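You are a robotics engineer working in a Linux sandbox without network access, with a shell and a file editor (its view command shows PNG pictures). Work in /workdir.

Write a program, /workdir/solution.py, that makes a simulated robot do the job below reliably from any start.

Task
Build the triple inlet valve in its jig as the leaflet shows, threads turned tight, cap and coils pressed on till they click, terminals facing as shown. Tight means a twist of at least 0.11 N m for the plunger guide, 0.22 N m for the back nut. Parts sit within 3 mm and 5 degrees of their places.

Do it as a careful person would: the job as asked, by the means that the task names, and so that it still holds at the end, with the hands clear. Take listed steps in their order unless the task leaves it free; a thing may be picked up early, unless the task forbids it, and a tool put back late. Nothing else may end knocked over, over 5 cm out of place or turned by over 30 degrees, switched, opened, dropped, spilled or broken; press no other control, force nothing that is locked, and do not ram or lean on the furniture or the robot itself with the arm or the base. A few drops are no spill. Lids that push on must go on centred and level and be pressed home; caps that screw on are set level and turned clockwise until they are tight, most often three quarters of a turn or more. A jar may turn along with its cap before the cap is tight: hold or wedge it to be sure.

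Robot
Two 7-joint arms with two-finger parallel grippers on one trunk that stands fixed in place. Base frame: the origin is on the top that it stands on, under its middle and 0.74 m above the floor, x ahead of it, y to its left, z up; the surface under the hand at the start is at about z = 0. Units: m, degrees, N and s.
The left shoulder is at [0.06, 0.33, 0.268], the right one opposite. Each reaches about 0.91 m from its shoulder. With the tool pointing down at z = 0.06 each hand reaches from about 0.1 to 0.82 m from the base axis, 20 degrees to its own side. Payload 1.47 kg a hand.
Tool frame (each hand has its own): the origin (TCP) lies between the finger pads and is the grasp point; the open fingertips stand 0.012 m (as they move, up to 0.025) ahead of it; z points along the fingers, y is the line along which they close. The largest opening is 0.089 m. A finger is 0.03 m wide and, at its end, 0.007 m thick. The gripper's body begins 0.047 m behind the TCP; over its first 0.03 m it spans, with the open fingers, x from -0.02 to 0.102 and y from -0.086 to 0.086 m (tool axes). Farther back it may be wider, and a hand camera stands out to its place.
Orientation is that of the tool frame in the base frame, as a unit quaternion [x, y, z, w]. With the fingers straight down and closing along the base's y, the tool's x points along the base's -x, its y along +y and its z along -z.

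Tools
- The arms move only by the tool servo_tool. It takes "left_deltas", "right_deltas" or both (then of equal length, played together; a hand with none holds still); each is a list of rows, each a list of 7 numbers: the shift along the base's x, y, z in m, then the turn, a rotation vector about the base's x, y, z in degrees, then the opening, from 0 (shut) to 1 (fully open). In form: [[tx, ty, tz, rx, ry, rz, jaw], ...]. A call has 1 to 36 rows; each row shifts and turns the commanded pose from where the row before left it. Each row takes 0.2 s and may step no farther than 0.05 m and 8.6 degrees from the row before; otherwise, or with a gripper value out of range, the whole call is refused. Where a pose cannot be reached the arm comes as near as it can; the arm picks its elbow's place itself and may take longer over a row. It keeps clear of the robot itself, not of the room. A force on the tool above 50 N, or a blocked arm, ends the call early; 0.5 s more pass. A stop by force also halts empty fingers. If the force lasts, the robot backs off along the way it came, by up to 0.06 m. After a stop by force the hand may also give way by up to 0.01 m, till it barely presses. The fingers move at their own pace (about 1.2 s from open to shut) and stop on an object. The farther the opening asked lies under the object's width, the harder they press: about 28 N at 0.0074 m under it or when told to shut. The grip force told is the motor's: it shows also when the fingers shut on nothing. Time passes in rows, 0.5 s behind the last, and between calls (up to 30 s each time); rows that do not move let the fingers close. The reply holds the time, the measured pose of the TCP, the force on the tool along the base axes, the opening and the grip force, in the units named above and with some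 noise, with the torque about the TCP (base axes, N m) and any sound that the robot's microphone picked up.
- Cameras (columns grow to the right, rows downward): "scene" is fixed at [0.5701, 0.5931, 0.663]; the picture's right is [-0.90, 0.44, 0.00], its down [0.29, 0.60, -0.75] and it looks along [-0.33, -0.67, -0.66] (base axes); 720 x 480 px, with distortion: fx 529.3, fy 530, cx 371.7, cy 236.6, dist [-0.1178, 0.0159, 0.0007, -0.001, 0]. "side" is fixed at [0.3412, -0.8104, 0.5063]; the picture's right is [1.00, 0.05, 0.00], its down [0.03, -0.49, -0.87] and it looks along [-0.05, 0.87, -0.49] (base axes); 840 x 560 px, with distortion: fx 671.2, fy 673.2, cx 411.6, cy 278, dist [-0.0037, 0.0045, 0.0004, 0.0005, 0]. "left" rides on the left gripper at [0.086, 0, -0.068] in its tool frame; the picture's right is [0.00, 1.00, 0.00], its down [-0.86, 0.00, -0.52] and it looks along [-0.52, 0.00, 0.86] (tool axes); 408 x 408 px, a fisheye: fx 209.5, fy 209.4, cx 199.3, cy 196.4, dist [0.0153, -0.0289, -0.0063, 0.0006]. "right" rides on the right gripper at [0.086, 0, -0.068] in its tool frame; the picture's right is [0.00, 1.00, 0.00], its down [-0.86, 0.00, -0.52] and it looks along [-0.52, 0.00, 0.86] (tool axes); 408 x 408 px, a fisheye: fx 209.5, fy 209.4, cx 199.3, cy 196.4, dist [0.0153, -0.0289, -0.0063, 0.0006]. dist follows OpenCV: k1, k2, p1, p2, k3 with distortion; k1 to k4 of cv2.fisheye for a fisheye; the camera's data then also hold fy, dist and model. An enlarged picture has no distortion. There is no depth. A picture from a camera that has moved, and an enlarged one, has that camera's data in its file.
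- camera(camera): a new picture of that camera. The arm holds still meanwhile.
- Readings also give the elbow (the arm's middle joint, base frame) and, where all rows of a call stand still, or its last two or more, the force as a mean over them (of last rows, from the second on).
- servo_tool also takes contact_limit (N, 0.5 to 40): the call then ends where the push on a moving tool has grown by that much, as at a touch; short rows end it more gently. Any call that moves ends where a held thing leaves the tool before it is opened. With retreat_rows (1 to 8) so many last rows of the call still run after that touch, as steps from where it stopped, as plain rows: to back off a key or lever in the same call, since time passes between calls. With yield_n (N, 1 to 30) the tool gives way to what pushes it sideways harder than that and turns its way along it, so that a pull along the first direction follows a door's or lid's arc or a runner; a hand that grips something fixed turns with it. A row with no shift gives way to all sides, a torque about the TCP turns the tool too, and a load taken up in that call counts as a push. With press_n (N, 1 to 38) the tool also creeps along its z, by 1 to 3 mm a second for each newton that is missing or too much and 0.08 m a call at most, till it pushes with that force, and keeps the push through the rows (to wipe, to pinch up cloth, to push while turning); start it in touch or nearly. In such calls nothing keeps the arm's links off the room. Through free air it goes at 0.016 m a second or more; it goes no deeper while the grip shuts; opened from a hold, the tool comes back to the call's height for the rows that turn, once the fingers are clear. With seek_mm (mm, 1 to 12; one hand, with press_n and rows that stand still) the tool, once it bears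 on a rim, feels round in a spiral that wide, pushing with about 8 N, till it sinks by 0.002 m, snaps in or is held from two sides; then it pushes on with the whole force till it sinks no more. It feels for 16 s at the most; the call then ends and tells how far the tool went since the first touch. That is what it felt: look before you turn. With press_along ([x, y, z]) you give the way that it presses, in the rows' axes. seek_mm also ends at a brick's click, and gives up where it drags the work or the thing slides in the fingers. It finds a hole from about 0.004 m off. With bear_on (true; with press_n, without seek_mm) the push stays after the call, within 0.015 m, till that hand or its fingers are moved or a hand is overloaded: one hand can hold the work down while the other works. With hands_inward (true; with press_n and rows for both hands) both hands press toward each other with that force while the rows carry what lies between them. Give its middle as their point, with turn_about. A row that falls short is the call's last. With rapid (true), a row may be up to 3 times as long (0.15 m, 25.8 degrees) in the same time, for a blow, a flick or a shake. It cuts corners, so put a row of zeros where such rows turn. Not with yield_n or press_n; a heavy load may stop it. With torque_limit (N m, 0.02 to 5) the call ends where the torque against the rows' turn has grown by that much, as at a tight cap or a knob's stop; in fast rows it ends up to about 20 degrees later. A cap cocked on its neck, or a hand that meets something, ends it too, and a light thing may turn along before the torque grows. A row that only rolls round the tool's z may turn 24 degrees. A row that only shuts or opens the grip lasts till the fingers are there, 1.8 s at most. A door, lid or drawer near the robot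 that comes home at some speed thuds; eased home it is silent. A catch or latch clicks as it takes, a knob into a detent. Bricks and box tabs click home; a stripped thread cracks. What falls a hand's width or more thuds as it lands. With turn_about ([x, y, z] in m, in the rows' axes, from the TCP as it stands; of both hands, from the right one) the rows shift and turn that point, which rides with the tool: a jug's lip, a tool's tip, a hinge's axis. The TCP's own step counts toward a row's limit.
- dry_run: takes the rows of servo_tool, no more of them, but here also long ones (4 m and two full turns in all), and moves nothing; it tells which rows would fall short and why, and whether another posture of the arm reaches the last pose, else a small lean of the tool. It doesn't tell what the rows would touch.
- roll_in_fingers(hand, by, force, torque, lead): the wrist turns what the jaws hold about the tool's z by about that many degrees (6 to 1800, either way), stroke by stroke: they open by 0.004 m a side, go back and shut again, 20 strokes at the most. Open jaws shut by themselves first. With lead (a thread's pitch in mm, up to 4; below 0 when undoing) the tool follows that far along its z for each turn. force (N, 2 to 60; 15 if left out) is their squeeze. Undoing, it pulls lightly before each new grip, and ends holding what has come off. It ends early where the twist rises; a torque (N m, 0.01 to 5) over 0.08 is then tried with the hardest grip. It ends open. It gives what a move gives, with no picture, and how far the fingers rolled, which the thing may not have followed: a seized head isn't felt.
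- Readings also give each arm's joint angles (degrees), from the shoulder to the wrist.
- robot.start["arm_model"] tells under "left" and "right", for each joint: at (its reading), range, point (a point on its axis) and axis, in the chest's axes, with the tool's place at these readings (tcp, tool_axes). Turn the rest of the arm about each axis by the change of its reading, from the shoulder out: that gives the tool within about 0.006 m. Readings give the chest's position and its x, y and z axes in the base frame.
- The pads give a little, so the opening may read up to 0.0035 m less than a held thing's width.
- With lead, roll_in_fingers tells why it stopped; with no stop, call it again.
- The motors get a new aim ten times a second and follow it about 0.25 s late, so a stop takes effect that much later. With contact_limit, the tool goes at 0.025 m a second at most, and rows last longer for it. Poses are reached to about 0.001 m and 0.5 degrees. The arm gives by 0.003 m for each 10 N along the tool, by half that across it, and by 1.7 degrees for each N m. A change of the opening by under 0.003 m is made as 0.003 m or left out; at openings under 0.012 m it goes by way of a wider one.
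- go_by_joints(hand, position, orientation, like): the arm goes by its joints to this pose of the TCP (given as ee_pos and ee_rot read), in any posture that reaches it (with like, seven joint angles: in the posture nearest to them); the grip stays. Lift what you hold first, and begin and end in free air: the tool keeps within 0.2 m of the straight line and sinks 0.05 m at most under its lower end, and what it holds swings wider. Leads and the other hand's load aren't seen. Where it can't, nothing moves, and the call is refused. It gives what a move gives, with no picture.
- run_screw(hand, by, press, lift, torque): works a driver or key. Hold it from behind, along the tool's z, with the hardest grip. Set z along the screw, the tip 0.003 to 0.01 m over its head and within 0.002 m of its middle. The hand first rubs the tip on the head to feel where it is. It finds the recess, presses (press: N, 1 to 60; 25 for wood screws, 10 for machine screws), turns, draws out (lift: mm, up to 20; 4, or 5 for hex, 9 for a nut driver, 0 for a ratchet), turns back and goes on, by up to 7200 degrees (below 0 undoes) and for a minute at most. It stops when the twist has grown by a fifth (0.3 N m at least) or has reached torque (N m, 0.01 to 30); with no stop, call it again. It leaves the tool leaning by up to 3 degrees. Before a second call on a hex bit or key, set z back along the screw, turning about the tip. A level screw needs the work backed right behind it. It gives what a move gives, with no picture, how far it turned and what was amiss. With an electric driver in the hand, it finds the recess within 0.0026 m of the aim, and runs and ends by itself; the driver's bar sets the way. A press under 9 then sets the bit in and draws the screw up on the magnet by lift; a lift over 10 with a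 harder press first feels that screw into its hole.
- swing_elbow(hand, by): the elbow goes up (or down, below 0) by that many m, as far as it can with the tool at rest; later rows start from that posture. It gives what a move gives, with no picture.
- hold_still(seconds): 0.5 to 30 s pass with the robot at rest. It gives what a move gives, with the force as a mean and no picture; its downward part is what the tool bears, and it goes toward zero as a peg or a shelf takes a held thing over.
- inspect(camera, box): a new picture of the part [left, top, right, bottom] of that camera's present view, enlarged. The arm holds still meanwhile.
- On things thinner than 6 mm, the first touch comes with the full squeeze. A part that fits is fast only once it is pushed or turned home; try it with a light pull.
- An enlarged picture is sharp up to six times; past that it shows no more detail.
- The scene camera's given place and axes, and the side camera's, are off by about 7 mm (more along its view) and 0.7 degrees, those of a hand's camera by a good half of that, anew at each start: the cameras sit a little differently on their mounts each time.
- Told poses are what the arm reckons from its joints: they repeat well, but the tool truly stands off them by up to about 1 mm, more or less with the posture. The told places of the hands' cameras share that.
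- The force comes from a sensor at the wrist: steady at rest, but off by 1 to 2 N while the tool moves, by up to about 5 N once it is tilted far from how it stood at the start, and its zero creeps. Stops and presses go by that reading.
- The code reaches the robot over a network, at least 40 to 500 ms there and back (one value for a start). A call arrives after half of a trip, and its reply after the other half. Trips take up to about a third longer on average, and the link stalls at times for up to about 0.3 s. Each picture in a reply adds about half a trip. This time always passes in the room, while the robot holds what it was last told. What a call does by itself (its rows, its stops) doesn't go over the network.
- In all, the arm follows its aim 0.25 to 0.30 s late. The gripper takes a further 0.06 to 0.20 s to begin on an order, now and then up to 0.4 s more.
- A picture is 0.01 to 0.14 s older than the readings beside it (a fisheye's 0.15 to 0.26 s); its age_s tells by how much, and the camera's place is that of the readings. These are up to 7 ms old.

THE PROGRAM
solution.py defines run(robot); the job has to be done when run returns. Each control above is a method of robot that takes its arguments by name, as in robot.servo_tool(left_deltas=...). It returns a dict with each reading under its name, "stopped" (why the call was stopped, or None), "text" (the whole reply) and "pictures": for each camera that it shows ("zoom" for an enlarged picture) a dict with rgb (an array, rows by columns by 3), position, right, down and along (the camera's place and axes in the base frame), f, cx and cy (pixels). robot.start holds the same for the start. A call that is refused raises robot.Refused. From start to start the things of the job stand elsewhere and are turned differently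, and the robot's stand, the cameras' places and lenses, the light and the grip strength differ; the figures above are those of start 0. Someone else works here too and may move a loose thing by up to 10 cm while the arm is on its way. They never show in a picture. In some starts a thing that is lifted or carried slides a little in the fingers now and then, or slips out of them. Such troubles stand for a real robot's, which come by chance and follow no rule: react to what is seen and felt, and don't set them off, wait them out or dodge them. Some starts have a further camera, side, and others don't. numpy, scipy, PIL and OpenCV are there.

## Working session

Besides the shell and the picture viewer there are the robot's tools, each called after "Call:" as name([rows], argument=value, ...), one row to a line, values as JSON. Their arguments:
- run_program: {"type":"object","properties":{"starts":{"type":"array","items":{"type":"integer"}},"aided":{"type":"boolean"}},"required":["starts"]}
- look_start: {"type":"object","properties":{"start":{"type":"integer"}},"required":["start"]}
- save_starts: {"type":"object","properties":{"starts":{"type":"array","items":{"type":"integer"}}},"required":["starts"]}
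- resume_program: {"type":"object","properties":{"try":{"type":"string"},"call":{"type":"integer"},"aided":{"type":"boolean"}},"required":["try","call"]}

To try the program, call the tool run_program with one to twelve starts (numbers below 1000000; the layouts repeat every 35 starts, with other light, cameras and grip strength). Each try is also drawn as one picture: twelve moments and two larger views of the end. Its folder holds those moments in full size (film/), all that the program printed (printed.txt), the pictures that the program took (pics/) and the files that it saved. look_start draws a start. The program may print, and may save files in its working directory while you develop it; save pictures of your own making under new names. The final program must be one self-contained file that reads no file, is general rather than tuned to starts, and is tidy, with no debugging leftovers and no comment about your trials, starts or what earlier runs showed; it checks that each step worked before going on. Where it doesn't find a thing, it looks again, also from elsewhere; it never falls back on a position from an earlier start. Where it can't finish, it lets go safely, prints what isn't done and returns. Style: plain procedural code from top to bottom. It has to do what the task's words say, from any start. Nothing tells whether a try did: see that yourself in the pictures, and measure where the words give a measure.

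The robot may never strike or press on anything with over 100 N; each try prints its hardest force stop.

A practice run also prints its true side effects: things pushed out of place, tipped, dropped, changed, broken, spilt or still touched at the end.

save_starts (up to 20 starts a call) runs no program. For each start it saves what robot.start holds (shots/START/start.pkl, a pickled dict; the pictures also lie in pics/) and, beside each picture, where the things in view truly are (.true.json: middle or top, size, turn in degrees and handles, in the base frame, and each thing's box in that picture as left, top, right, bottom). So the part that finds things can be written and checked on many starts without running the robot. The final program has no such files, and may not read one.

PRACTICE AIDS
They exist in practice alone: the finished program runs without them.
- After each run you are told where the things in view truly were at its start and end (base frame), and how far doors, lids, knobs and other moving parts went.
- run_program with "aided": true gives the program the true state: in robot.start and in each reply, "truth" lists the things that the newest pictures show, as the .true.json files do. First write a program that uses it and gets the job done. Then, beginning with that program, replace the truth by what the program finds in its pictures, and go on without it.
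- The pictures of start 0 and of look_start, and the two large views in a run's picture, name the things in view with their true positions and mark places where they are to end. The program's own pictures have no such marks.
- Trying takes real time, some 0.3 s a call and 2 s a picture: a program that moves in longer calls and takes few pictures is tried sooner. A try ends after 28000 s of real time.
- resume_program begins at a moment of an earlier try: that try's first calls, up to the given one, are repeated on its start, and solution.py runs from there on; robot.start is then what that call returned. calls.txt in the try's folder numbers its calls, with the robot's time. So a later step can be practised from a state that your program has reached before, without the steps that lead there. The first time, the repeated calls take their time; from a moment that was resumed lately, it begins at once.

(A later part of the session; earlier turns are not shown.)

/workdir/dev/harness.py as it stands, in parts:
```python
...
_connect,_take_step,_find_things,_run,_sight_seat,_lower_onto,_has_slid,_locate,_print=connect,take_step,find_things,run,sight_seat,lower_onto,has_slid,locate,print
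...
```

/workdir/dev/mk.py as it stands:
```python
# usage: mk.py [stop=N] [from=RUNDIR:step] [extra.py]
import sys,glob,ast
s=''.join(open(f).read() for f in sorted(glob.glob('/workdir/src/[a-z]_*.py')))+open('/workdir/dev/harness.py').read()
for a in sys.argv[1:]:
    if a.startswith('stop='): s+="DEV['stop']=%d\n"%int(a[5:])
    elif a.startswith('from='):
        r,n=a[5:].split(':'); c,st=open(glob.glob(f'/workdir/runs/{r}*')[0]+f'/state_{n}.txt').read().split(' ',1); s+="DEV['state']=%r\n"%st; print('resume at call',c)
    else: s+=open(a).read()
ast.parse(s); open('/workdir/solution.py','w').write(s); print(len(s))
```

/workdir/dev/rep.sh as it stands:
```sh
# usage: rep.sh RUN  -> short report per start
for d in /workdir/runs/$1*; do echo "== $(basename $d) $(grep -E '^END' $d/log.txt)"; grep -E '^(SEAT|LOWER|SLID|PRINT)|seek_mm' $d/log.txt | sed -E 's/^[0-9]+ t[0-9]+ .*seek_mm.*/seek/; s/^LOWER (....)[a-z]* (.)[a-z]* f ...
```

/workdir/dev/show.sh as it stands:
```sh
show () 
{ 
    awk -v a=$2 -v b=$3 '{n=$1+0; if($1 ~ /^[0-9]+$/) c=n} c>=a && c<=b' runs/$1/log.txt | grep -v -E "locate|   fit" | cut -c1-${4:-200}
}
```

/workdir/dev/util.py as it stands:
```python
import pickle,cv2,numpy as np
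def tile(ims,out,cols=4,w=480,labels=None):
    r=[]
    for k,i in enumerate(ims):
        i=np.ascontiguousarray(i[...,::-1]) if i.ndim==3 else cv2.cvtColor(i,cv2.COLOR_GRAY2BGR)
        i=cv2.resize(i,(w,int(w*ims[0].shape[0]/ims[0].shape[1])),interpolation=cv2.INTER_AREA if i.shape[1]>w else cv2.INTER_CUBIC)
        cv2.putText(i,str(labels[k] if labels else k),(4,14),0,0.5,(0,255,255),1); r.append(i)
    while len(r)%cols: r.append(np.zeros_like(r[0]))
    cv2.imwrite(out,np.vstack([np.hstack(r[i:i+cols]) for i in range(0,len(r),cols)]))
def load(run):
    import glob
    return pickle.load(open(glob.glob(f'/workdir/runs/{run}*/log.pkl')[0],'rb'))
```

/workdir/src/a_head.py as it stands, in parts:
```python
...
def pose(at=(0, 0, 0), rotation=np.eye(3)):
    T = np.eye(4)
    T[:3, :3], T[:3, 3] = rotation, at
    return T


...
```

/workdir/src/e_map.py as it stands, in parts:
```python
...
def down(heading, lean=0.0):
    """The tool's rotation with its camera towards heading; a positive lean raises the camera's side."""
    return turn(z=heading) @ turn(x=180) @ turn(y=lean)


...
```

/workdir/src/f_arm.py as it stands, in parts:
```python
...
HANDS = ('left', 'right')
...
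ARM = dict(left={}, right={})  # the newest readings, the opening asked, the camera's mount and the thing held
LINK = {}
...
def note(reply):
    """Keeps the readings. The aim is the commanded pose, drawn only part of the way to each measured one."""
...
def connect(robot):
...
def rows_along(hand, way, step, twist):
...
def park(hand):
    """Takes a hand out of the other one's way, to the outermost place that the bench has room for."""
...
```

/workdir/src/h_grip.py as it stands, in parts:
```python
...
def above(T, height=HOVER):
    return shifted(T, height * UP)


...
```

```bash
cd /workdir; cat dev/harness.py dev/lib.py dev/build.sh; ls runs | tail -12; sh dev/rep.sh 026 2500
```

```text
import pickle, zlib, base64, time
DEV = dict(stop=99, state=None, calls=0, n=0, t=0)
_log = open('log.txt', 'w')
def dlog(*a):
    _print(*a, file=_log, flush=True)
class Proxy:
    def __init__(self, robot):
        self.r, self.start, self.Refused = robot, robot.start, robot.Refused
    def __getattr__(self, name):
        def call(**kw):
            DEV['calls'] += 1
            try:
                rep = getattr(self.r, name)(**kw)
            except self.Refused as e:
                dlog(DEV['calls'], name, 'REFUSED', e); raise
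            DEV['t'] = rep.get('time', DEV['t'])
            hand = kw.get('hand') or ('left' if 'left_deltas' in kw else 'right')
            opts = {k: v for k, v in kw.items() if 'deltas' not in k and k != 'box'}
            if name == 'dry_run':
                dlog(DEV['calls'], name, hand, rep['text'][:170].replace('\n', ' '))
            elif name != 'inspect':
                extra = [l for l in rep['text'].split('\n') if not l.startswith(('left_', 'right_', 'chest', 'time', 'left joints', 'right joints'))]
                dlog(DEV['calls'], 't%.0f' % DEV['t'], name[:5], hand[0], len(kw.get(hand + '_deltas', [])), ' '.join('%s=%s'%(k[:5],v) for k,v in opts.items() if k not in ('hand','press_along')), '[%.1f %.1f %.1f]'%tuple(np.array(rep[hand + '_ee_pos']) * 1000), 'F %.0f %.0f %.1f'%tuple(rep[hand + '_contact_force']), 'w%.1f g%.0f' % (rep[hand + '_gripper_width'] * 1000, rep[hand + '_gripper_force']), 'j %.0f %.0f %.0f' % tuple(rep[hand + '_joint angles'][4:]), ' '.join(extra).replace('the force on the tool changed by as much as was asked','TOUCH').split('; the commanded')[0][:200], 'HEARD %r' % rep['heard'] if 'heard' in rep else '')
            return rep
        return call
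_connect,_take_step,_find_things,_run,_sight_seat,_lower_onto,_has_slid,_locate,_print=connect,take_step,find_things,run,sight_seat,lower_onto,has_slid,locate,print
ALL=list(STEPS)
def print(*a,**k):
    dlog('PRINT','c%d'%DEV['calls'],*a); DEV['last']=a
def connect(robot):
    robot = Proxy(robot)
    if not DEV['state']:
        return _connect(robot)
    s = pickle.loads(zlib.decompress(base64.b85decode(DEV['state'])))
    LINK.update(robot=robot,clicked=False,setbacks=0); THINGS[:] = s['things']; MAP.update(s['map']); DEV['calls'] = s['calls']
    for h in HANDS: ARM[h].update(s['arm'][h])
    map_clutter(); STEPS[:]=ALL[s['n']:DEV['stop']]
def run(robot):
    STEPS[:]=ALL[:DEV['stop']]
    try: _run(robot)
    except Exception:
        import traceback; tb=traceback.format_exc(); dlog(tb); print('CRASH',' '.join(tb.split('\n')[-5:])[-330:])
    _print(*DEV['last'])
    import resource; dlog('END t%.0f cpu %.0f mem %.0f'%(DEV['t'],time.process_time(),resource.getrusage(0).ru_maxrss/1000))
def take_step(kind,spot):
    n=ALL.index((kind,spot))
    if ARM['left']['calibrated'] and DEV.get('saved')!=n: dev_state(n); DEV['saved']=n
    _take_step(kind,spot)
def find_things(pics,kinds,odd=False):
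    _find_things(pics,kinds,odd)
    if kinds!=['jig','body']: dev_survey(pics,kinds)
def locate(*a,**k):
    r=_locate(*a,**k); DEV.setdefault('scores',[]).append(r[0])
    if 'call' in a[1] and not a[1]['wide']: dlog('   locate',a[0],'%.2f'%r[0])
    return r
def sight_seat(hand,thing,*a):
    DEV['scores']=[]; r=_sight_seat(hand,thing,*a); dlog('SEAT',thing['kind'],hand,'rise %.1f score %.2f'%(r,max(DEV['scores']))); return r
def lower_onto(hand,*a):
    k=ARM[hand]['held']['kind']; r=_lower_onto(hand,*a); dlog('LOWER',k,hand,'foot %.1f'%r[1]); return r
def has_slid(hand):
    b=ARM[hand]['held']['in_hand']; r=_has_slid(hand)
    if r: n=ARM[hand]['held']['in_hand']; m=MODELS[ARM[hand]['held']['kind']]['middle']; dlog('SLID',ARM[hand]['held']['kind'],(apply(n,m)-apply(b,m)).round(1),turn_of(n@inverse(b)).round(1))
    return r
_plan=plan
def plan(thing,options,goals,sweep=(0,)):
    t0=time.process_time(); r=_plan(thing,options,goals,sweep)
    if r[0]: dlog('PLAN',thing['kind'],middle_of(thing).round(),'up %.2f'%thing['pose'][2,2],r[0],'w',r[1]['grip']['width'],stance(r[0],thing['pose']@inverse(r[1]['in_hand'])).round(),'gap %.0f'%column_gap(thing['pose']@inverse(r[1]['in_hand'])),'-> up %.2f'%goals[0][2,2],'cpu %.1f'%(time.process_time()-t0))
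    elif options: dlog('PLAN',thing['kind'],'none of',len(options),'x',len(goals),'cpu %.1f'%(time.process_time()-t0))
    return r
def dev_state(n):
    arm = {h: dict(a, lens={k: v for k, v in a['lens'].items() if k != 'rgb'}) for h, a in ARM.items()}
    m = {k: MAP[k] for k in ('bare', 'known', 'bench', 'robot', 'lost', 'taken', 'empty')}; m['views'] = np.ones_like(MAP['views']); m['bright'] = np.round(MAP['bright'] / MAP['views'] * 3) / 3
    open('state_%d.txt' % n, 'w').write('%d %s' % (DEV['calls'], base64.b85encode(zlib.compress(pickle.dumps(dict(things=THINGS, map=m, arm=arm, n=n, calls=DEV['calls'])))).decode()))
    dlog('=== step', n, ALL[n], 'call', DEV['calls'], 'cpu %.0f' % time.process_time())
def _slim(p):
    return {k: v for k, v in p.items() if k in ('rgb', 'f', 'centre', 'hand', 'tool', 'eye', 'width', 'wide')}
def dev_survey(pics,kinds):
    DEV['n']+=1
    pickle.dump(dict(pics=[_slim(p) for p in pics], things=THINGS, map={k: MAP[k] for k in ('bare', 'bench')}), open('survey%s.pkl'%(DEV['n'] if DEV['n']>1 else ''), 'wb'))
    cv2.imwrite('map.png', cv2.applyColorMap(np.uint8(np.minimum(MAP['tight'], 300) ** .6 * 8.3)[::-1, ::-1], cv2.COLORMAP_TURBO))
    dlog('survey', len(pics), [(t['kind'], round(float(t['score']), 2), middle_of(t)[:2].round().tolist()) for t in THINGS[3:]])
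    print('survey %d pics' % len(pics), kinds if len(kinds)<9 else '', 'missing', missing())
_fit, _close_up = fit, close_up
def close_up(*a, **k):
    pic = _close_up(*a, **k); pic['call'] = DEV['calls']
    pickle.dump(_slim(pic), open('cu_%04d.pkl' % DEV['calls'], 'wb'))
    return pic
def fit(model, T, pics, slack, blockers=None, axes=np.eye(3), start=1.5):
    r = _fit(model, T, pics, slack, blockers, axes, start)
    kind = [k for k, m in MODELS.items() if m is model][0]
    if 'call' in pics[0] and not pics[0]['wide']:
        d = apply(r[0], model['middle']) - apply(T, model['middle'])
        dlog('   fit', pics[0]['call'], kind, 'share %.2f' % r[1], 'moved', (d @ pics[0]['tool'][:3, :3]).round(2), (turn_of(r[0] @ inverse(T)) @ pics[0]['tool'][:3, :3]).round(1), r[0][:3, 3].round(1))
        pickle.dump((pics[0]['call'], kind, r[0], r[1], [([k for k, m in MODELS.items() if m is b][0], P) for b, P in (blockers[0] if blockers else [])]), open('fits.pkl', 'ab'))
    return r
import sys,glob,pickle,time; sys.path.insert(0,'/workdir/dev')
from util import tile,load
for _f in sorted(glob.glob('/workdir/src/[a-z]_*.py')): exec(compile(open(_f).read(),_f,'exec'))
def topic(z,c=None):
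    A=np.column_stack([z['right'],z['down'],z['along']]).astype(float); u,_,vt=np.linalg.svd(A); E=pose(np.array(z['position'])*1000,u@vt)
    if c is not None: E=E@pose(c[:3]*1000,turn(*np.degrees(c[3:])))
    return dict(rgb=z['rgb'],eye=E,f=z['f'],centre=np.array([z['cx'],z['cy']]))
def overlay(pic,items,s=2,gamma=0.7,crop=None):
    im=cv2.resize((255*(pic['rgb']/255.)**gamma).astype(np.uint8),None,fx=s,fy=s,interpolation=cv2.INTER_CUBIC); allp=[]
    for it in items:
        model,T=it[:2]; model=MODELS[model] if isinstance(model,str) else model
        _,px,_=seen_edges(model,T,pic,it[2] if len(it)>2 else ()); allp.append(px)
        for p in px:
            if abs(p).max()<5000: cv2.circle(im,tuple(np.int32(np.round(((p+.5)*s-.5)*8))),6,(255,0,255),-1,cv2.LINE_AA,3)
    if crop and allp:
        p=np.vstack(allp)*s; c=(p.min(0)+p.max(0))/2; h=int((p.max(0)-p.min(0)).max()/2*crop)+4
        im=cv2.getRectSubPix(im,(2*h,2*h),tuple(map(float,c)))
    return im
cd /workdir; cat src/[a-z]_*.py "$@" > solution.py; python3 -c "import ast;ast.parse(open('solution.py').read())"; wc -l solution.py
020_start17
020_start9
021_start0
022_start0
023_start0
024_start0
025_start0
026_start11
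026_start12
026_start17
026_start33
026_start9
== 026_start11 END t2141 cpu 116 mem 592
PRINT c197 survey 90 pics  missing [] body r 8.3 (0.5 .71) brac r 37.5 (0.0 .77) LOWER nut right foot 51.2 (-0.5 .76) limi r 57.2 (-0.3 .68) filt l 55.5 (0.5 .79) LOWER cap right foot 57.6 (0.3 .90) diap l 36.2 (0.7 .80) PRINT c408 Setback with the diaphragm: the diaphragm is not where it was seen. PRINT c413 Setback with the diaphragm: the left hand did not arrive: it fell short. diap r 36.7 (-0.1 .79) PRINT c582 survey 90 pics ['diaphragm'] missing [] diap l 36.4 (0.4 .77) plun r 42.3 (-0.2 .52) plun r 41.7 (1.1 .58) plun r 42.3 (-1.0 .64) guid l 38.6 PRINT c768 Setback with the guide: row 1 steps farther than a row can; nothing moved. PRINT c791 survey 10 pics ['guide'] missing [] PRINT c805 Setback with the guide: the guide is not where it was seen. PRINT c826 survey 10 pics ['guide'] missing [] PRINT c853 Setback with the guide: the guide is not where it was seen. PRINT c875 survey 10 pics ['guide'] missing ['guide'] PRINT c914 Setback with the guide: the guide did not go into its place. PRINT c943 Setback with the guide: the guide did not go into its place. PRINT c972 Setback with the guide: the guide did not go into its place. PRINT c1001 Setback with the guide: the guide did not go into its place. PRINT c1033 Setback with the guide: the guide did not go into its place. PRINT c1044 Not done: guide, guide, guide, coil, coil, coil. 

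== 026_start12 END t785 cpu 95 mem 656
PRINT c199 survey 95 pics  missing [] body l 8.0 (0.3 .70) SLID bracket [ 1.4  0.1 -0.9] [-0.  -0.2 -0. ] brac r 38.1 (1.2 .72) LOWER nut right foot 51.4 (-0.3 .64) limi r 57.3 (-0.4 .66) filt r 55.4 (-0.1 .78) LOWER cap right foot 56.1 (0.4 .90) diap r 36.2 (0.3 .77) diap r 34.9 (0.4 .76) PRINT c444 Setback with the diaphragm: there is no place to put the diaphragm down. PRINT c446 Setback with the diaphragm: there is no place to put the diaphragm down. PRINT c448 Setback with the diaphragm: there is no place to put the diaphragm down. PRINT c450 Setback with the diaphragm: there is no place to put the diaphragm down. PRINT c452 Setback with the diaphragm: there is no place to put the diaphragm down. PRINT c454 Setback with the diaphragm: there is no place to put the diaphragm down. PRINT c456 Setback with the diaphragm: there is no place to put the diaphragm down. PRINT c458 Setback with the diaphragm: there is no place to put the diaphragm down. PRINT c460 Setback in clearing the hands: there is no place to put the diaphragm down. PRINT c462 Setback in clearing the hands: there is no place to put the diaphragm down. PRINT c464 Setback in clearing the hands: there is no place to put the diaphragm down. PRINT c464 Not done: diaphragm, plunger, plunger, plunger, guide, guide, guide, coil, coil, coil. 

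== 026_start17 END t1069 cpu 109 mem 643
PRINT c136 Setback with the body: the right hand cannot look at the jig. PRINT c231 Setback with the body: the right hand cannot look at the jig. PRINT c453 survey 100 pics  missing [] body l 8.2 (0.2 .60) PRINT c498 Setback with the bracket: no hand can get at the bracket. PRINT c520 Setback with the bracket: no hand can get at the bracket. PRINT c567 Setback with the bracket: the left hand did not arrive: it fell short. brac l 37.3 (0.5 .78) LOWER nut left foot 51.3 (-0.4 .68) limi l 59.5 (0.6 .53) PRINT c685 Setback with the filter: the fingers did not close on the filter. PRINT c706 survey 10 pics ['filter'] missing [] filt r 55.1 (-0.6 .80) SLID coil [-1.8 -0.2  1.5] [-0.  -2.1 -0. ] PRINT c751 Setback with the cap: no hand can get at the cap. PRINT c754 Setback with the cap: no hand can get at the cap. PRINT c757 Setback with the cap: no hand can get at the cap. PRINT c759 Setback with the cap: no hand can get at the cap. PRINT c761 Setback with the cap: no hand can get at the cap. PRINT c763 Setback with the cap: no hand can get at the cap. PRINT c765 Setback with the cap: no hand can get at the cap. PRINT c767 Setback with the cap: no hand can get at the cap. PRINT c770 Not done: cap, diaphragm, diaphragm, diaphragm, plunger, plunger, plunger, guide, guide, guide, coil, coil, coil. 

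== 026_start33 END t821 cpu 75 mem 610
PRINT c180 survey 85 pics  missing [] PRINT c212 Setback with the body: the body did not come up. PRINT c234 survey 10 pics ['body'] missing [] body l 8.0 (-0.0 .61) brac l 36.9 (0.6 .78) LOWER nut left foot 51.2 (-0.8 .69) limi l 57.0 (0.3 .63) filt l 55.0 (0.2 .76) LOWER cap left foot 56.1 (-0.2 .89) diap l 36.2 (-0.2 .77) PRINT c496 Setback with the diaphragm: there is no place to put the diaphragm down. PRINT c498 Setback with the diaphragm: there is no place to put the diaphragm down. PRINT c500 Setback with the diaphragm: there is no place to put the diaphragm down. PRINT c501 Setback with the diaphragm: there is no place to put the diaphragm down. PRINT c502 Setback with the diaphragm: there is no place to put the diaphragm down. PRINT c503 Setback with the diaphragm: there is no place to put the diaphragm down. PRINT c504 Setback with the diaphragm: there is no place to put the diaphragm down. PRINT c505 Setback with the diaphragm: there is no place to put the diaphragm down. PRINT c506 Setback in clearing the hands: there is no place to put the diaphragm down. PRINT c507 Setback in clearing the hands: there is no place to put the diaphragm down. PRINT c508 Setback in clearing the hands: there is no place to put the diaphragm down. PRINT c508 Not done: diaphragm, diaphragm, plunger, plunger, plunger, guide, guide, guide, coil, coil, coil. 

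== 026_start9 END t1512 cpu 71 mem 590
PRINT c207 survey 100 pics  missing [] body l 7.8 (0.3 .69) brac l 36.7 (0.4 .79) LOWER nut left foot 50.8 (-0.4 .77) limi l 57.9 (-0.0 .72) filt l 55.1 (-0.4 .81) LOWER cap right foot 55.6 (-0.5 .89) diap l 36.8 (-0.8 .77) diap r 36.0 (-0.3 .78) diap l 35.6 (0.2 .76) plun l 42.0 (-1.2 .66) plun l 41.1 (-0.3 .59) plun l 40.9 (-1.2 .64) guid l 39.6 (0.8 .72) guid l 37.6 (0.5 .69) guid l 37.1 (0.3 .70) coil l 52.9 (0.2 .61) coil l 52.9 (-0.3 .76) coil r 53.3 (-0.6 .62) PRINT c886 The valve is built. 
```

View /workdir/start0/pics/000_scene.png

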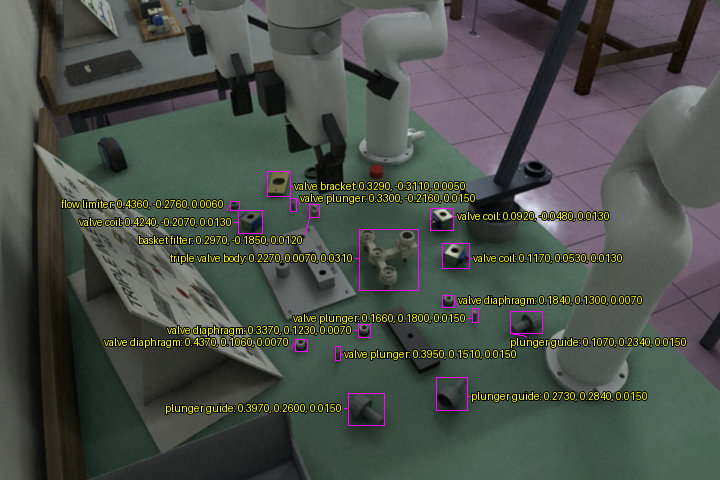

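```bash
cd /workdir; . dev/show.sh; show 026_start17 670 700 170; echo; show 026_start33 200 216 170; echo; show 026_start17 556 570 200
```

```text
670 t906 servo l 2  [326.9 -43.5 98.5] F 0 0 0.6 w23.9 g0 j -6 42 -1  
671 t908 servo l 4  [326.8 -43.5 154.1] F 0 0 0.3 w23.9 g0 j -1 50 -4  
672 t909 servo l 3  [325.7 -42.8 151.3] F 0 0 0.5 w23.9 g0 j -2 50 -4  
673 t911 servo l 2  [325.7 -43.0 151.2] F 0 0 0.7 w69.9 g0 j -2 50 -4  
SEAT limiter left rise 0.6 score 0.53
=== step 4 ('filter', (55.0, 0)) call 675 cpu 96
676 t919 servo l 32  [323.7 425.6 331.3] F 0 0 0.7 w69.9 g0 j -6 86 -13  
677 dry_run right every row is in reach
678 dry_run right every row is in reach
PLAN filter [ 284. -271.   12.] up 1.00 right w 18 [ 15. 232.  33.  30.   0.] gap 134 -> up 1.00 cpu 0.1
679 t921 servo r 2  [340.3 -330.0 329.7] F -0 0 0.3 w55.6 g0 j -34 102 42  
680 t925 servo r 16  [283.6 -271.3 88.2] F -0 0 0.4 w55.6 g0 j -66 82 18  
682 t927 servo r 2  [283.7 -271.4 88.2] F -0 0 0.3 w32.5 g0 j -66 82 18  
683 t929 servo r 3  [284.7 -270.2 64.9] F -0 0 0.3 w32.5 g0 j -80 98 28 right hand out of reach, approached as far as the arm can: row 2 (row 2: the arm would meet the ro
684 t930 servo r 8 conta=5 [284.6 -270.2 64.9] F -0 0 0.3 w32.5 g0 j -80 98 28 right hand out of reach, approached as far as the arm can: row 1 (row 1: the arm would meet
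685 t932 servo r 2  [284.7 -270.2 64.9] F -0 0 0.3 w8.8 g0 j -80 98 28  
PRINT c685 Setback with the filter: the fingers did not close on the filter.
686 t933 servo l 2  [323.8 425.4 331.1] F 0 0 0.8 w69.9 g0 j -6 86 -13  
687 t934 servo r 2  [284.7 -270.3 64.9] F -0 0 0.3 w8.8 g0 j -80 98 28  
688 t936 servo r 2  [284.7 -270.3 64.8] F -0 0 0.3 w23.9 g0 j -80 98 28  
689 t938 servo r 6  [284.0 -269.6 120.3] F -0 0 0.1 w23.9 g0 j -66 102 29  
690 t940 servo r 2  [284.1 -269.6 120.0] F -0 0 0.1 w88.9 g0 j -66 102 29  
691 dry_run right every row is in reach
692 t944 servo r 12  [307.9 -230.1 329.6] F -0 -0 0.1 w88.9 g0 j -38 109 38  
698 dry_run right every row is in reach
699 t948 servo r 6  [292.8 -204.6 329.9] F -0 0 0.2 w88.9 g0 j -36 106 42  

200 t288 servo l 4  [392.4 102.5 126.0] F 0 -0 0.5 w31.3 g0 j 5 44 -8  
201 t295 servo l 31  [257.8 528.4 330.1] F 0 -0 0.3 w31.3 g0 j -2 85 -42  
202 dry_run right every row is in reach
203 dry_run right every row is in reach
PLAN body [364. 100.  31.] up 1.00 right w 29.8 [ 53. 545.  53. 132.   0.] gap 301 -> up 1.00 cpu 0.0
204 t297 servo r 2  [323.4 -233.8 329.0] F 1 1 -0.4 w54.9 g0 j 2 84 18  
205 t304 servo r 30  [392.1 102.5 109.2] F 1 1 -0.1 w54.9 g0 j -4 50 -129  
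207 t306 servo r 2  [392.1 102.5 109.2] F 1 1 -0.3 w44.0 g0 j -4 50 -129  
208 t307 servo r 3  [391.8 103.1 78.5] F 1 1 -0.4 w44.0 g0 j -5 46 -129  
209 t309 servo r 7 conta=5 [391.9 102.4 53.2] F 0 1 -0.5 w44.0 g0 j -6 42 -128  
210 t311 servo r 2  [391.9 102.3 53.2] F 0 1 -0.5 w30.1 g24 j -5 41 -128  
212 t313 servo r 4  [391.1 102.1 108.4] F 0 1 -0.4 w20.8 g0 j -4 49 -129 stopped in row 4 (right hand): the held thing left the tool 
PRINT c212 Setback with the body: the body did not come up.
213 t314 servo l 2  [258.2 528.2 330.1] F 0 -0 0.3 w31.3 g0 j -2 85 -42  
214 t315 servo r 2  [391.1 102.2 108.3] F 0 1 -0.3 w20.8 g0 j -4 49 -129  
215 t316 servo r 2  [391.2 102.2 108.2] F 0 1 -0.3 w36.0 g0 j -4 49 -129  
216 t318 servo r 6  [390.8 101.6 162.6] F 1 1 -0.7 w36.0 g0 j -4 56 -130  
=== step 0 ('body', (0, 0)) call 216 cpu 52

556 dry_run left every row is in reach
PLAN bracket [156.  44.   4.] up 1.00 left w 36 [-71. 302.  27.   6.  -0.] gap 207 -> up 1.00 cpu 0.1
557 t653 servo l 2  [323.0 425.8 329.5] F -0 0 0.2 w61.1 g0 j 17 89 -40  
558 t660 servo l 30  [155.6 44.7 82.7] F 0 0 0.3 w61.1 g0 j 71 80 -45  
560 t662 servo l 2  [155.6 44.7 82.6] F 0 0 0.4 w50.4 g0 j 71 80 -45  
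561 t663 servo l 3  [156.3 45.0 52.3] F 0 -0 0.2 w50.4 g0 j 77 77 -47  
562 t665 servo l 7 conta=5 [156.4 45.1 27.0] F 0 -0 0.1 w50.4 g0 j 83 75 -49  
563 t667 servo l 2  [156.5 45.1 27.1] F 0 -0 0.3 w35.9 g22 j 83 75 -49  
565 t669 servo l 4  [156.1 44.5 81.9] F 0 0 -0.6 w35.9 g22 j 71 80 -46  
566 dry_run left every row is in reach
567 t672 servo l 15  [232.9 -8.4 107.3] F 0 0 -0.6 w35.9 g23 j 65 75 -84 left hand out of reach, approached as far as the arm can: row 7 (row 7: the arm would meet the robot's body; short by 0.009 m a
PRINT c567 Setback with the bracket: the left hand did not arrive: it fell short.
568 t673 servo l 2  [233.0 -8.3 107.5] F 0 -0 -0.7 w35.9 g23 j 65 75 -84  
569 t675 servo l 6  [233.4 -8.1 162.6] F 0 0 -0.2 w35.9 g23 j 58 81 -83  
570 dry_run left every row is in reach
```

```bash
cd /workdir; cat dev/truth.py | head -30; ls shots | tr '\n' ' '; ls runs/026_start17 | grep -v cu_ | tr '\n' ' '
```

```text
import json,glob
def truth(s):
    th={}
    for f in glob.glob(f'/workdir/shots/{s%35}/pics/*.true.json'):
        for t in json.load(open(f))['things']:
            th[(t['name'],tuple(t['centre']))]=t
    return list(th.values())
0 1 10 11 12 13 14 15 16 17 18 19 2 20 21 22 23 24 25 26 27 28 29 3 30 31 32 33 34 4 5 6 7 8 9 calls.txt film film.png fits.pkl log.txt map.png pics printed.txt solution.py state_1.txt state_2.txt state_3.txt state_4.txt state_5.txt survey.pkl survey2.pkl 
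```

```bash
cd /workdir; grep -E "servo r" runs/026_start17/log.txt | awk '{print $1,$2,$4,$5,$6,$7,$8,$9,$10}' >/dev/null; grep -E "servo [rl] " runs/026_start17/log.txt | sed -E 's/F [^w]*w/w/' | awk '$5>3' | cut -c1-110 | head -90
```

```text
3 t8 servo r 25  [340.4 -329.8 329.4] w88.9 g0 j -13 87 15  
6 t14 servo l 13  [414.1 313.2 329.8] w88.9 g0 j -18 84 -100  
13 t21 servo l 20  [251.9 87.5 329.8] w88.9 g0 j 2 83 -9  
20 t28 servo l 22  [606.2 92.5 330.0] w88.9 g0 j 6 88 -60  
27 t35 servo l 22  [650.4 435.4 329.7] w88.9 g0 j 13 90 -44  
34 t46 servo l 36  [247.1 69.7 330.0] w88.9 g0 j 1 82 10  
35 t49 servo l 12  [131.6 100.1 329.6] w88.9 g0 j 7 89 16  
43 t56 servo l 18  [389.4 41.6 329.7] w88.9 g0 j -3 79 -82  
50 t66 servo l 35  [436.5 586.4 329.3] w88.9 g0 j -7 80 -47  
57 t73 servo l 24  [618.8 280.6 328.4] w88.9 g0 j 12 85 -114  
68 t85 servo l 36  [192.8 -138.6 329.0] w88.9 g0 j 0 80 -36  
69 t90 servo l 19  [-77.6 -100.5 328.7] w88.9 g0 j -2 79 0  
78 t95 servo l 10  [-17.9 -164.0 329.3] w88.9 g0 j 2 80 29  
85 t105 servo l 36  [466.1 174.8 329.1] w88.9 g0 j -14 81 -12  
86 t110 servo l 19  [446.1 446.1 328.3] w88.9 g0 j -32 89 -22  
92 t114 servo l 9  [323.1 425.8 329.5] w88.9 g0 j -27 95 13  
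95 t118 servo r 5  [320.7 -327.9 329.7] w88.9 g0 j -12 89 20  
102 t124 servo r 15  [204.3 -469.5 329.5] w88.9 g0 j -28 108 -11  
109 t130 servo r 14  [71.6 -546.3 329.7] w88.9 g0 j -32 111 25  
116 t140 servo r 33  [204.5 -181.4 329.5] w88.9 g0 j -21 100 -92  
123 t147 servo r 20  [-44.5 -146.7 329.0] w88.9 g0 j 26 103 36  
130 t152 servo r 10  [-149.2 -133.6 328.7] w88.9 g0 j 36 102 44  
143 t168 servo l 14  [414.5 264.1 330.0] w88.9 g0 j -19 84 -2  
150 t175 servo l 17  [570.1 318.6 329.5] w88.9 g0 j -30 88 -107  
157 t183 servo l 27  [325.5 -0.1 329.4] w88.9 g0 j -16 81 -62  
164 t189 servo l 13  [178.3 75.4 329.5] w88.9 g0 j -13 87 17  
171 t199 servo l 36  [548.2 373.5 329.9] w88.9 g0 j 8 81 10  
172 t203 servo l 13  [555.6 583.4 329.8] w88.9 g0 j 28 90 3  
180 t210 servo r 9  [-110.1 -181.2 329.4] w88.9 g0 j 29 105 26  
187 t220 servo r 34  [327.7 -254.2 329.4] w88.9 g0 j -8 86 0  
194 t225 servo r 9  [278.5 -333.1 329.4] w88.9 g0 j -14 94 -12  
202 t233 servo r 22  [56.9 -541.3 329.0] w88.9 g0 j -37 121 -23  
209 t243 servo r 36  [61.9 -117.4 328.4] w88.9 g0 j -4 92 -89  
210 t246 servo r 10  [-78.5 -168.1 328.3] w88.9 g0 j 6 92 -104  
217 t251 servo r 12  [-188.3 -76.3 329.6] w88.9 g0 j 11 82 -61  
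224 t256 servo r 7  [-225.1 -31.2 329.0] w88.9 g0 j 8 80 -49  
230 t264 servo l 17  [323.1 425.7 329.4] w88.9 g0 j 24 92 -49  
238 t276 servo l 16  [416.1 256.8 330.2] w88.9 g0 j 31 91 -53  
245 t282 servo l 17  [529.9 312.2 330.1] w88.9 g0 j 3 80 -124  
252 t291 servo l 28  [216.0 94.0 330.7] w88.9 g0 j 41 111 -50  
259 t297 servo l 18  [466.6 127.3 329.8] w88.9 g0 j 12 80 -138  
266 t305 servo l 22  [544.0 456.5 329.7] w88.9 g0 j -6 81 -63  
286 t321 servo l 36  [195.9 68.6 329.6] w88.9 g0 j 42 110 24  
287 t323 servo l 6  [146.5 72.5 329.0] w88.9 g0 j 44 118 33  
295 t329 servo l 14  [-27.6 93.5 329.7] w88.9 g0 j 47 142 41  
302 t340 servo l 36  [455.1 178.5 329.9] w88.9 g0 j 44 99 81  
310 t348 servo l 19  [553.5 459.3 330.0] w88.9 g0 j 41 94 91  
317 t354 servo l 15  [489.7 648.0 330.1] w88.9 g0 j 40 95 85  
328 t362 servo l 18  [386.4 502.5 330.2] w88.9 g0 j 27 87 -9  
342 t375 servo l 36  [205.9 -34.7 329.9] w88.9 g0 j 50 107 -5  
343 t379 servo l 12  [39.8 -68.8 329.5] w88.9 g0 j 55 113 -2  
349 t388 servo l 36  [357.8 347.8 329.9] w88.9 g0 j 24 91 -38  
350 t390 servo l 6  [323.5 426.0 329.6] w88.9 g0 j 19 90 -42  
353 t396 servo r 15  [-130.6 -192.2 330.1] w88.9 g0 j 20 96 -16  
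360 t402 servo r 9  [-84.1 -161.0 330.2] w88.9 g0 j 19 96 2  
367 t412 servo r 36  [218.9 -463.7 330.7] w88.9 g0 j -12 95 103  
375 t420 servo r 16  [87.3 -590.1 329.8] w88.9 g0 j -32 102 74  
382 t424 servo r 6  [118.6 -584.8 329.6] w88.9 g0 j -31 101 68  
389 t430 servo r 12  [204.5 -476.7 329.5] w88.9 g0 j -16 97 86  
396 t436 servo r 15  [281.4 -303.5 329.2] w88.9 g0 j 2 91 101  
403 t444 servo r 26  [-48.1 -136.3 328.7] w88.9 g0 j 25 100 52  
411 t454 servo r 24  [282.3 -35.4 119.9] w88.9 g0 j 5 7 -3  
414 t458 servo r 11  [293.5 23.8 156.7] w88.9 g0 j -0 50 -41  
417 t462 servo r 15  [321.6 -30.9 119.4] w88.9 g0 j 30 54 -126  
420 t466 servo r 13  [280.2 1.1 135.3] w88.9 g0 j -0 46 -86  
423 t470 servo r 12  [274.8 -17.9 134.7] w88.9 g0 j -3 45 -130  
425 t476 servo r 26  [338.9 -330.2 329.7] w88.9 g0 j -4 85 5  
428 t486 servo l 32  [299.8 11.1 135.1] w88.9 g0 j 61 78 88  
431 t489 servo l 13  [274.7 -26.8 149.8] w88.9 g0 j 35 62 73  
434 t494 servo l 14  [313.9 -15.0 122.4] w88.9 g0 j 32 50 20  
437 t497 servo l 11  [324.6 -52.6 127.9] w88.9 g0 j 25 68 -19  
440 t501 servo l 13  [282.2 10.7 120.8] w88.9 g0 j 76 29 -54  
443 t504 servo l 11  [291.1 -51.3 157.1] w88.9 g0 j 35 59 -68  
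446 t508 servo l 14  [320.6 1.1 120.4] w88.9 g0 j 41 61 -133  
449 t512 servo l 13  [277.1 -28.7 135.4] w88.9 g0 j -7 47 -82  
452 t516 servo l 12  [272.7 -10.4 135.5] w88.9 g0 j -20 48 -117  
457 t555 servo l 27  [484.3 54.5 107.2] w54.9 g0 j 46 60 -25  
461 t561 servo l 6 conta=5 [485.0 55.9 52.5] w43.9 g0 j 52 55 -28  
464 t565 servo l 4  [485.0 56.1 107.4] w29.9 g24 j 46 60 -24  
466 t569 servo l 15  [324.9 -42.2 117.5] w29.9 g23 j 42 56 -20  
471 t575 servo l 10 conta=4 [324.9 -42.6 60.5] w29.9 g24 j 49 50 -25 stopped in row 10 (left hand): TOUCH 
473 t578 servo l 4  [324.6 -42.4 115.7] w35.1 g0 j 42 56 -20  
478 t589 servo l 32  [322.7 426.1 329.6] w70.5 g0 j 17 89 -40  
538 t620 servo r 36  [154.8 95.5 143.9] w60.8 g0 j -16 48 96  
539 t624 servo r 14  [-18.8 117.0 86.1] w60.8 g0 j -44 59 142  
543 t630 servo r 6 conta=5 [-18.7 117.4 28.3] w49.9 g0 j -52 55 148  
546 t633 servo r 4  [-18.7 117.6 83.7] w35.9 g24 j -44 59 142  
548 t639 servo r 22  [156.5 42.3 84.0] w35.9 g23 j -63 40 -1  
551 t642 servo r 6 conta=3 [156.1 43.1 28.5] w35.9 g24 j -75 32 6 stopped in row 6 (right hand): TOUCH 
553 t646 servo r 4  [156.2 42.5 83.5] w42.4 g0 j -63 40 -0  
```

View /workdir/runs/026_start17/map.png

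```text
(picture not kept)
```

```bash
cd /workdir; grep -h dry_run runs/026_*/log.txt | grep -v "every row" | sed -E 's/^[0-9]+ //' | awk 'NR%9==0' | cut -c1-230 | head -12; grep -h -m3 -A3 "fall short" runs/026_start17/calls.txt | cut -c1-600 | head; grep -c . runs/026_start17/calls.txt; sed -n 500,503p runs/026_start17/calls.txt | cut -c1-300
```

```text
dry_run left left hand would fall short: row 22, 23, 24, 25, 26, 27, 28, 29 (row 22: the arm would meet the other arm; short by 0.03 m and 1.0 degrees; another posture of the arm reac
dry_run left left hand would fall short: row 13, 14, 15, 16, 17, 18, 19, 20, 21, 22, 23, 24, 25, 26, 27, 28, 29 (row 13: joint 1 at its end (1 is at the shoulder); short by 0.02 m and
dry_run left left hand would fall short: row 13, 14, 15, 16, 17, 18, 19, 20, 21, 22, 23, 24, 25, 26, 27, 28, 29 (row 13: joint 1 at its end (1 is at the shoulder); short by 0.03 m and
dry_run left left hand would fall short: row 21, 22, 23, 24, 25, 26, 27, 28, 29 (row 21: the arm would meet the other arm; short by 0.045 m and 8.0 degrees; no clear posture reaches t
dry_run right right hand would fall short: row 25, 26, 27, 28, 29 (row 25: the arm would meet the other arm; short by 0.02 m and 0.0 degrees; another posture of the arm reaches the las
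dry_run left left hand would fall short: row 27, 28, 29, 30 (row 27: joint 1, 2 at its end (1 is at the shoulder); short by 0.041 m and 1.0 degrees; another posture of the arm reaches
dry_run left left hand would fall short: row 24, 25, 26, 27, 28, 29, 30 (row 24: joint 1, 2 at its end (1 is at the shoulder); short by 0.011 m and 0.0 degrees; another posture of the
dry_run right right hand would fall short: row 30 (row 30: the arm would meet the robot's body; short by 0.007 m and 0.0 degrees; no clear posture reaches the last pose from here; it d
dry_run left left hand would fall short: row 22, 23, 24, 25, 26, 27, 28, 29, 30 (row 22: joint 1, 2 at its end (1 is at the shoulder); short by 0.006 m and 2.0 degrees; another postur
dry_run right right hand would fall short: row 28, 30 (row 28: the arm would meet the other arm; short by 0.008 m and 0.0 degrees; no clear posture reaches the last pose from here; it 
770
500 597.9 s servo_tool
501 598.2 s dry_run
502 598.4 s dry_run
503 598.7 s dry_run
```

```bash
cd /workdir; cat > /tmp/x_elbow.py <<'EOF'

def run(robot):
    connect(robot); robot=LINK['robot']
    def tell(h):
        r=note(robot.hold_still(seconds=0.5)); _print(h, ARM[h]['pose'][:3,3].round(1), r[h+'_joint angles'], r[h+'_elbow'], r['time'])
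    for h in HANDS:
        tell(h)
    for h in HANDS:
        r=robot.swing_elbow(hand=h, by=0.3); _print(r['text'][:900]); note(r); tell(h)
    r=robot.swing_elbow(hand='right', by=0.3); _print(r['text'][-300:]); note(r); tell('right')
    r=robot.swing_elbow(hand='right', by=-0.1); note(r); tell('right')
    r=robot.swing_elbow(hand='right', by=0.3); note(r); tell('right')
    park('left')
    for goal in (pose((-72,-60,30),down(-90,-60)), pose((100,-330,30),down(0,0)), pose((1000,0,30),down(0,0)), pose((20,-100,30),down(0,0))):
        rows=rows_along('right',[pose((250,-150,200),down(0,0)),above(goal),goal],1000,120)
        _print(robot.dry_run(right_deltas=rows)['text'][:900])
EOF
python3 dev/mk.py from=026_start17:5 /tmp/x_elbow.py
```

```text
resume at call 730
185726
```

Call:
resume_program(try="026_start17", call=730, aided=true)

```text
start 17: the program ran to its end; ended at 1006 s after 16 calls; force stops 0; side effects: none; picture: runs/027_start17/film.png
truly, at the start (base frame, m): triple valve body middle [0.46, 0.068, 0.031], turned -116.0 degrees; valve diaphragm middle [0.266, 0.124, 0.007], turned 5.0 degrees; valve plunger middle [0.395, 0.285, 0.015], turned 105.0 degrees; valve diaphragm middle [0.35, 0.338, 0.007], turned 81.0 degrees; valve plunger middle [0.493, 0.183, 0.015], turned -52.0 degrees; valve diaphragm middle [0.545, 0.134, 0.007], turned 70.0 degrees; valve plunger middle [0.328, -0.142, 0.015], turned 168.0 degrees; valve bracket middle [-0.016, 0.117, 0.005], turned -5.0 degrees; flow limiter middle [0.225, -0.205, 0.006], turned -154.0 degrees; basket filter middle [0.285, -0.271, 0.012], turned -141.0 degrees; plunger guide middle [0.609, 0.21, 0.015], turned 31.0 degrees; valve coil middle [0.157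, -0.349, 0.013], turned 135.0 degrees; plunger guide middle [0.103, 0.179, 0.015], turned 141.0 degrees; valve coil middle [0.023, -0.101, 0.013], turned -144.0 degrees; plunger guide middle [0.436, 0.351, 0.015], turned 59.0 degrees; valve coil middle [-0.087, -0.14, 0.013], turned -10.0 degrees
truly, at the end (base frame, m): triple valve body middle [0.306, -0.023, 0.039], turned -135.0 degrees; valve diaphragm middle [0.266, 0.124, 0.007], turned 5.0 degrees; valve plunger middle [0.395, 0.285, 0.015], turned 105.0 degrees; valve diaphragm middle [0.35, 0.338, 0.007], turned 81.0 degrees; valve plunger middle [0.493, 0.183, 0.015], turned -52.0 degrees; valve diaphragm middle [0.545, 0.134, 0.007], turned 70.0 degrees; valve plunger middle [0.328, -0.142, 0.015], turned 168.0 degrees; valve bracket middle [0.326, -0.043, 0.05], turned 45.0 degrees; flow limiter middle [0.325, -0.043, 0.05], turned -152.0 degrees; basket filter middle [0.326, -0.042, 0.067], turned -138.0 degrees; plunger guide middle [0.609, 0.21, 0.015], turned 31.0 degrees; valve coil middle [0.157, -0.349, 0.013], turned 135.0 degrees; plunger guide middle [0.103, 0.179, 0.015], turned 141.0 degrees; valve coil middle [0.023, -0.101, 0.013], turned -144.0 degrees; plunger guide middle [0.436, 0.351, 0.015], turned 59.0 degrees; valve coil middle [-0.087, -0.14, 0.013], turned -10.0 degrees
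0.4, -7.7, 48.6, 4.5]
right_elbow: [0.0858, -0.3459, 0.5639]
chest position: [-0.0001, 0.0, 0.2681]
chest axes: [[1.0, 0.0, 0.0], [0.0, 1.0, 0.0], [0.0, 0.0, 1.0]]
left [323.5 425.1 331. ] [-5.5, -39.6, -9.8, 133.5, -6.3, 85.9, -12.6] [-0.087, 0.325, 0.5271] 994.4
time: 995.5
left_ee_pos: [0.3235, 0.4251, 0.331]
left_ee_rot: [1.0, 0.0, -0.002, 0.0]
left_contact_force: [0.2, 0.1, 0.7]
left_torque: [-0.02, 0.02, 0.0]
left_gripper_width: 0.0889
left_gripper_force: 0.1
left_joint angles: [-5.5, -39.6, -9.8, 133.5, -6.3, 85.9, -12.6]
left_elbow: [-0.087, 0.325, 0.5271]
right_ee_pos: [0.3257, -0.0426, 0.151]
right_ee_rot: [0.911, 0.412, 0.003, -0.001]
right_contact_force: [-0.3, 0.1, 0.0]
right_torque: [-0.02, -0.04, 0.03]
right_gripper_width: 0.0705
right_gripper_force: 0.0
right_joint angles: [-99.9, 10.7, 147.6, 140.4, -7.7, 48.6, 4.5]
right_elbow: [0.0858, -0.3459, 0.5639]
right hand out of reach, approached as far as the arm can: row 1
chest position: [-0.0001, 0.0, 0.2681]
chest axes: [[1.0, 0.0, 0.0], [0.0, 1.0, 0.0], [0.0, 0.0, 1.0]]
right [325.7 -42.6 151. ] [-99.9, 10.7, 147.6, 140.4, -7.7, 48.6, 4.5] [0.0858, -0.3459, 0.5639] 996.7
705
right_gripper_force: 0.0
right_joint angles: [-99.9, 10.7, 147.6, 140.4, -7.7, 48.6, 4.5]
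right_elbow: [0.0858, -0.3459, 0.5639]
right hand out of reach, approached as far as the arm can: row 1
chest position: [-0.0001, 0.0, 0.2681]
chest axes: [[1.0, 0.0, 0.0], [0.0, 1.0, 0.0], [0.0, 0.0, 1.0]]
right [325.7 -42.6 151. ] [-99.9, 10.7, 147.6, 140.4, -7.7, 48.6, 4.5] [0.0858, -0.3459, 0.5639] 999.1
right [325.6 -42.8 150.6] [-47.4, 50.7, 104.3, 136.3, -52.7, 70.7, 38.9] [0.2451, -0.4561, 0.4639] 1002.3
right [325.9 -42.4 150.6] [-77.4, 15.3, 125.8, 140.0, -16.3, 49.9, 11.2] [0.112, -0.3671, 0.5591] 1005.2
right hand would fall short: row 2, 3 (row 2: the arm would meet the robot's body; short by 0.224 m and 66.0 degrees; no clear posture reaches the last pose from here; it does with the tool turned by [0.0, -7.0, -13.0] degrees about the base axes)
right hand would fall short: row 2, 3 (row 2: the arm would meet the robot's body; short by 0.12 m and 0.0 degrees; no clear posture reaches the last pose from here)
right hand would fall short: row 2, 3 (row 2: the arm is stretched; short by 0.289 m and 0.0 degrees; no clear posture reaches the last pose from here)
right hand would fall short: row 3 (row 3: the arm would meet the robot's body; short by 0.029 m and 0.0 degrees; no clear posture reaches the last pose from here)
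```

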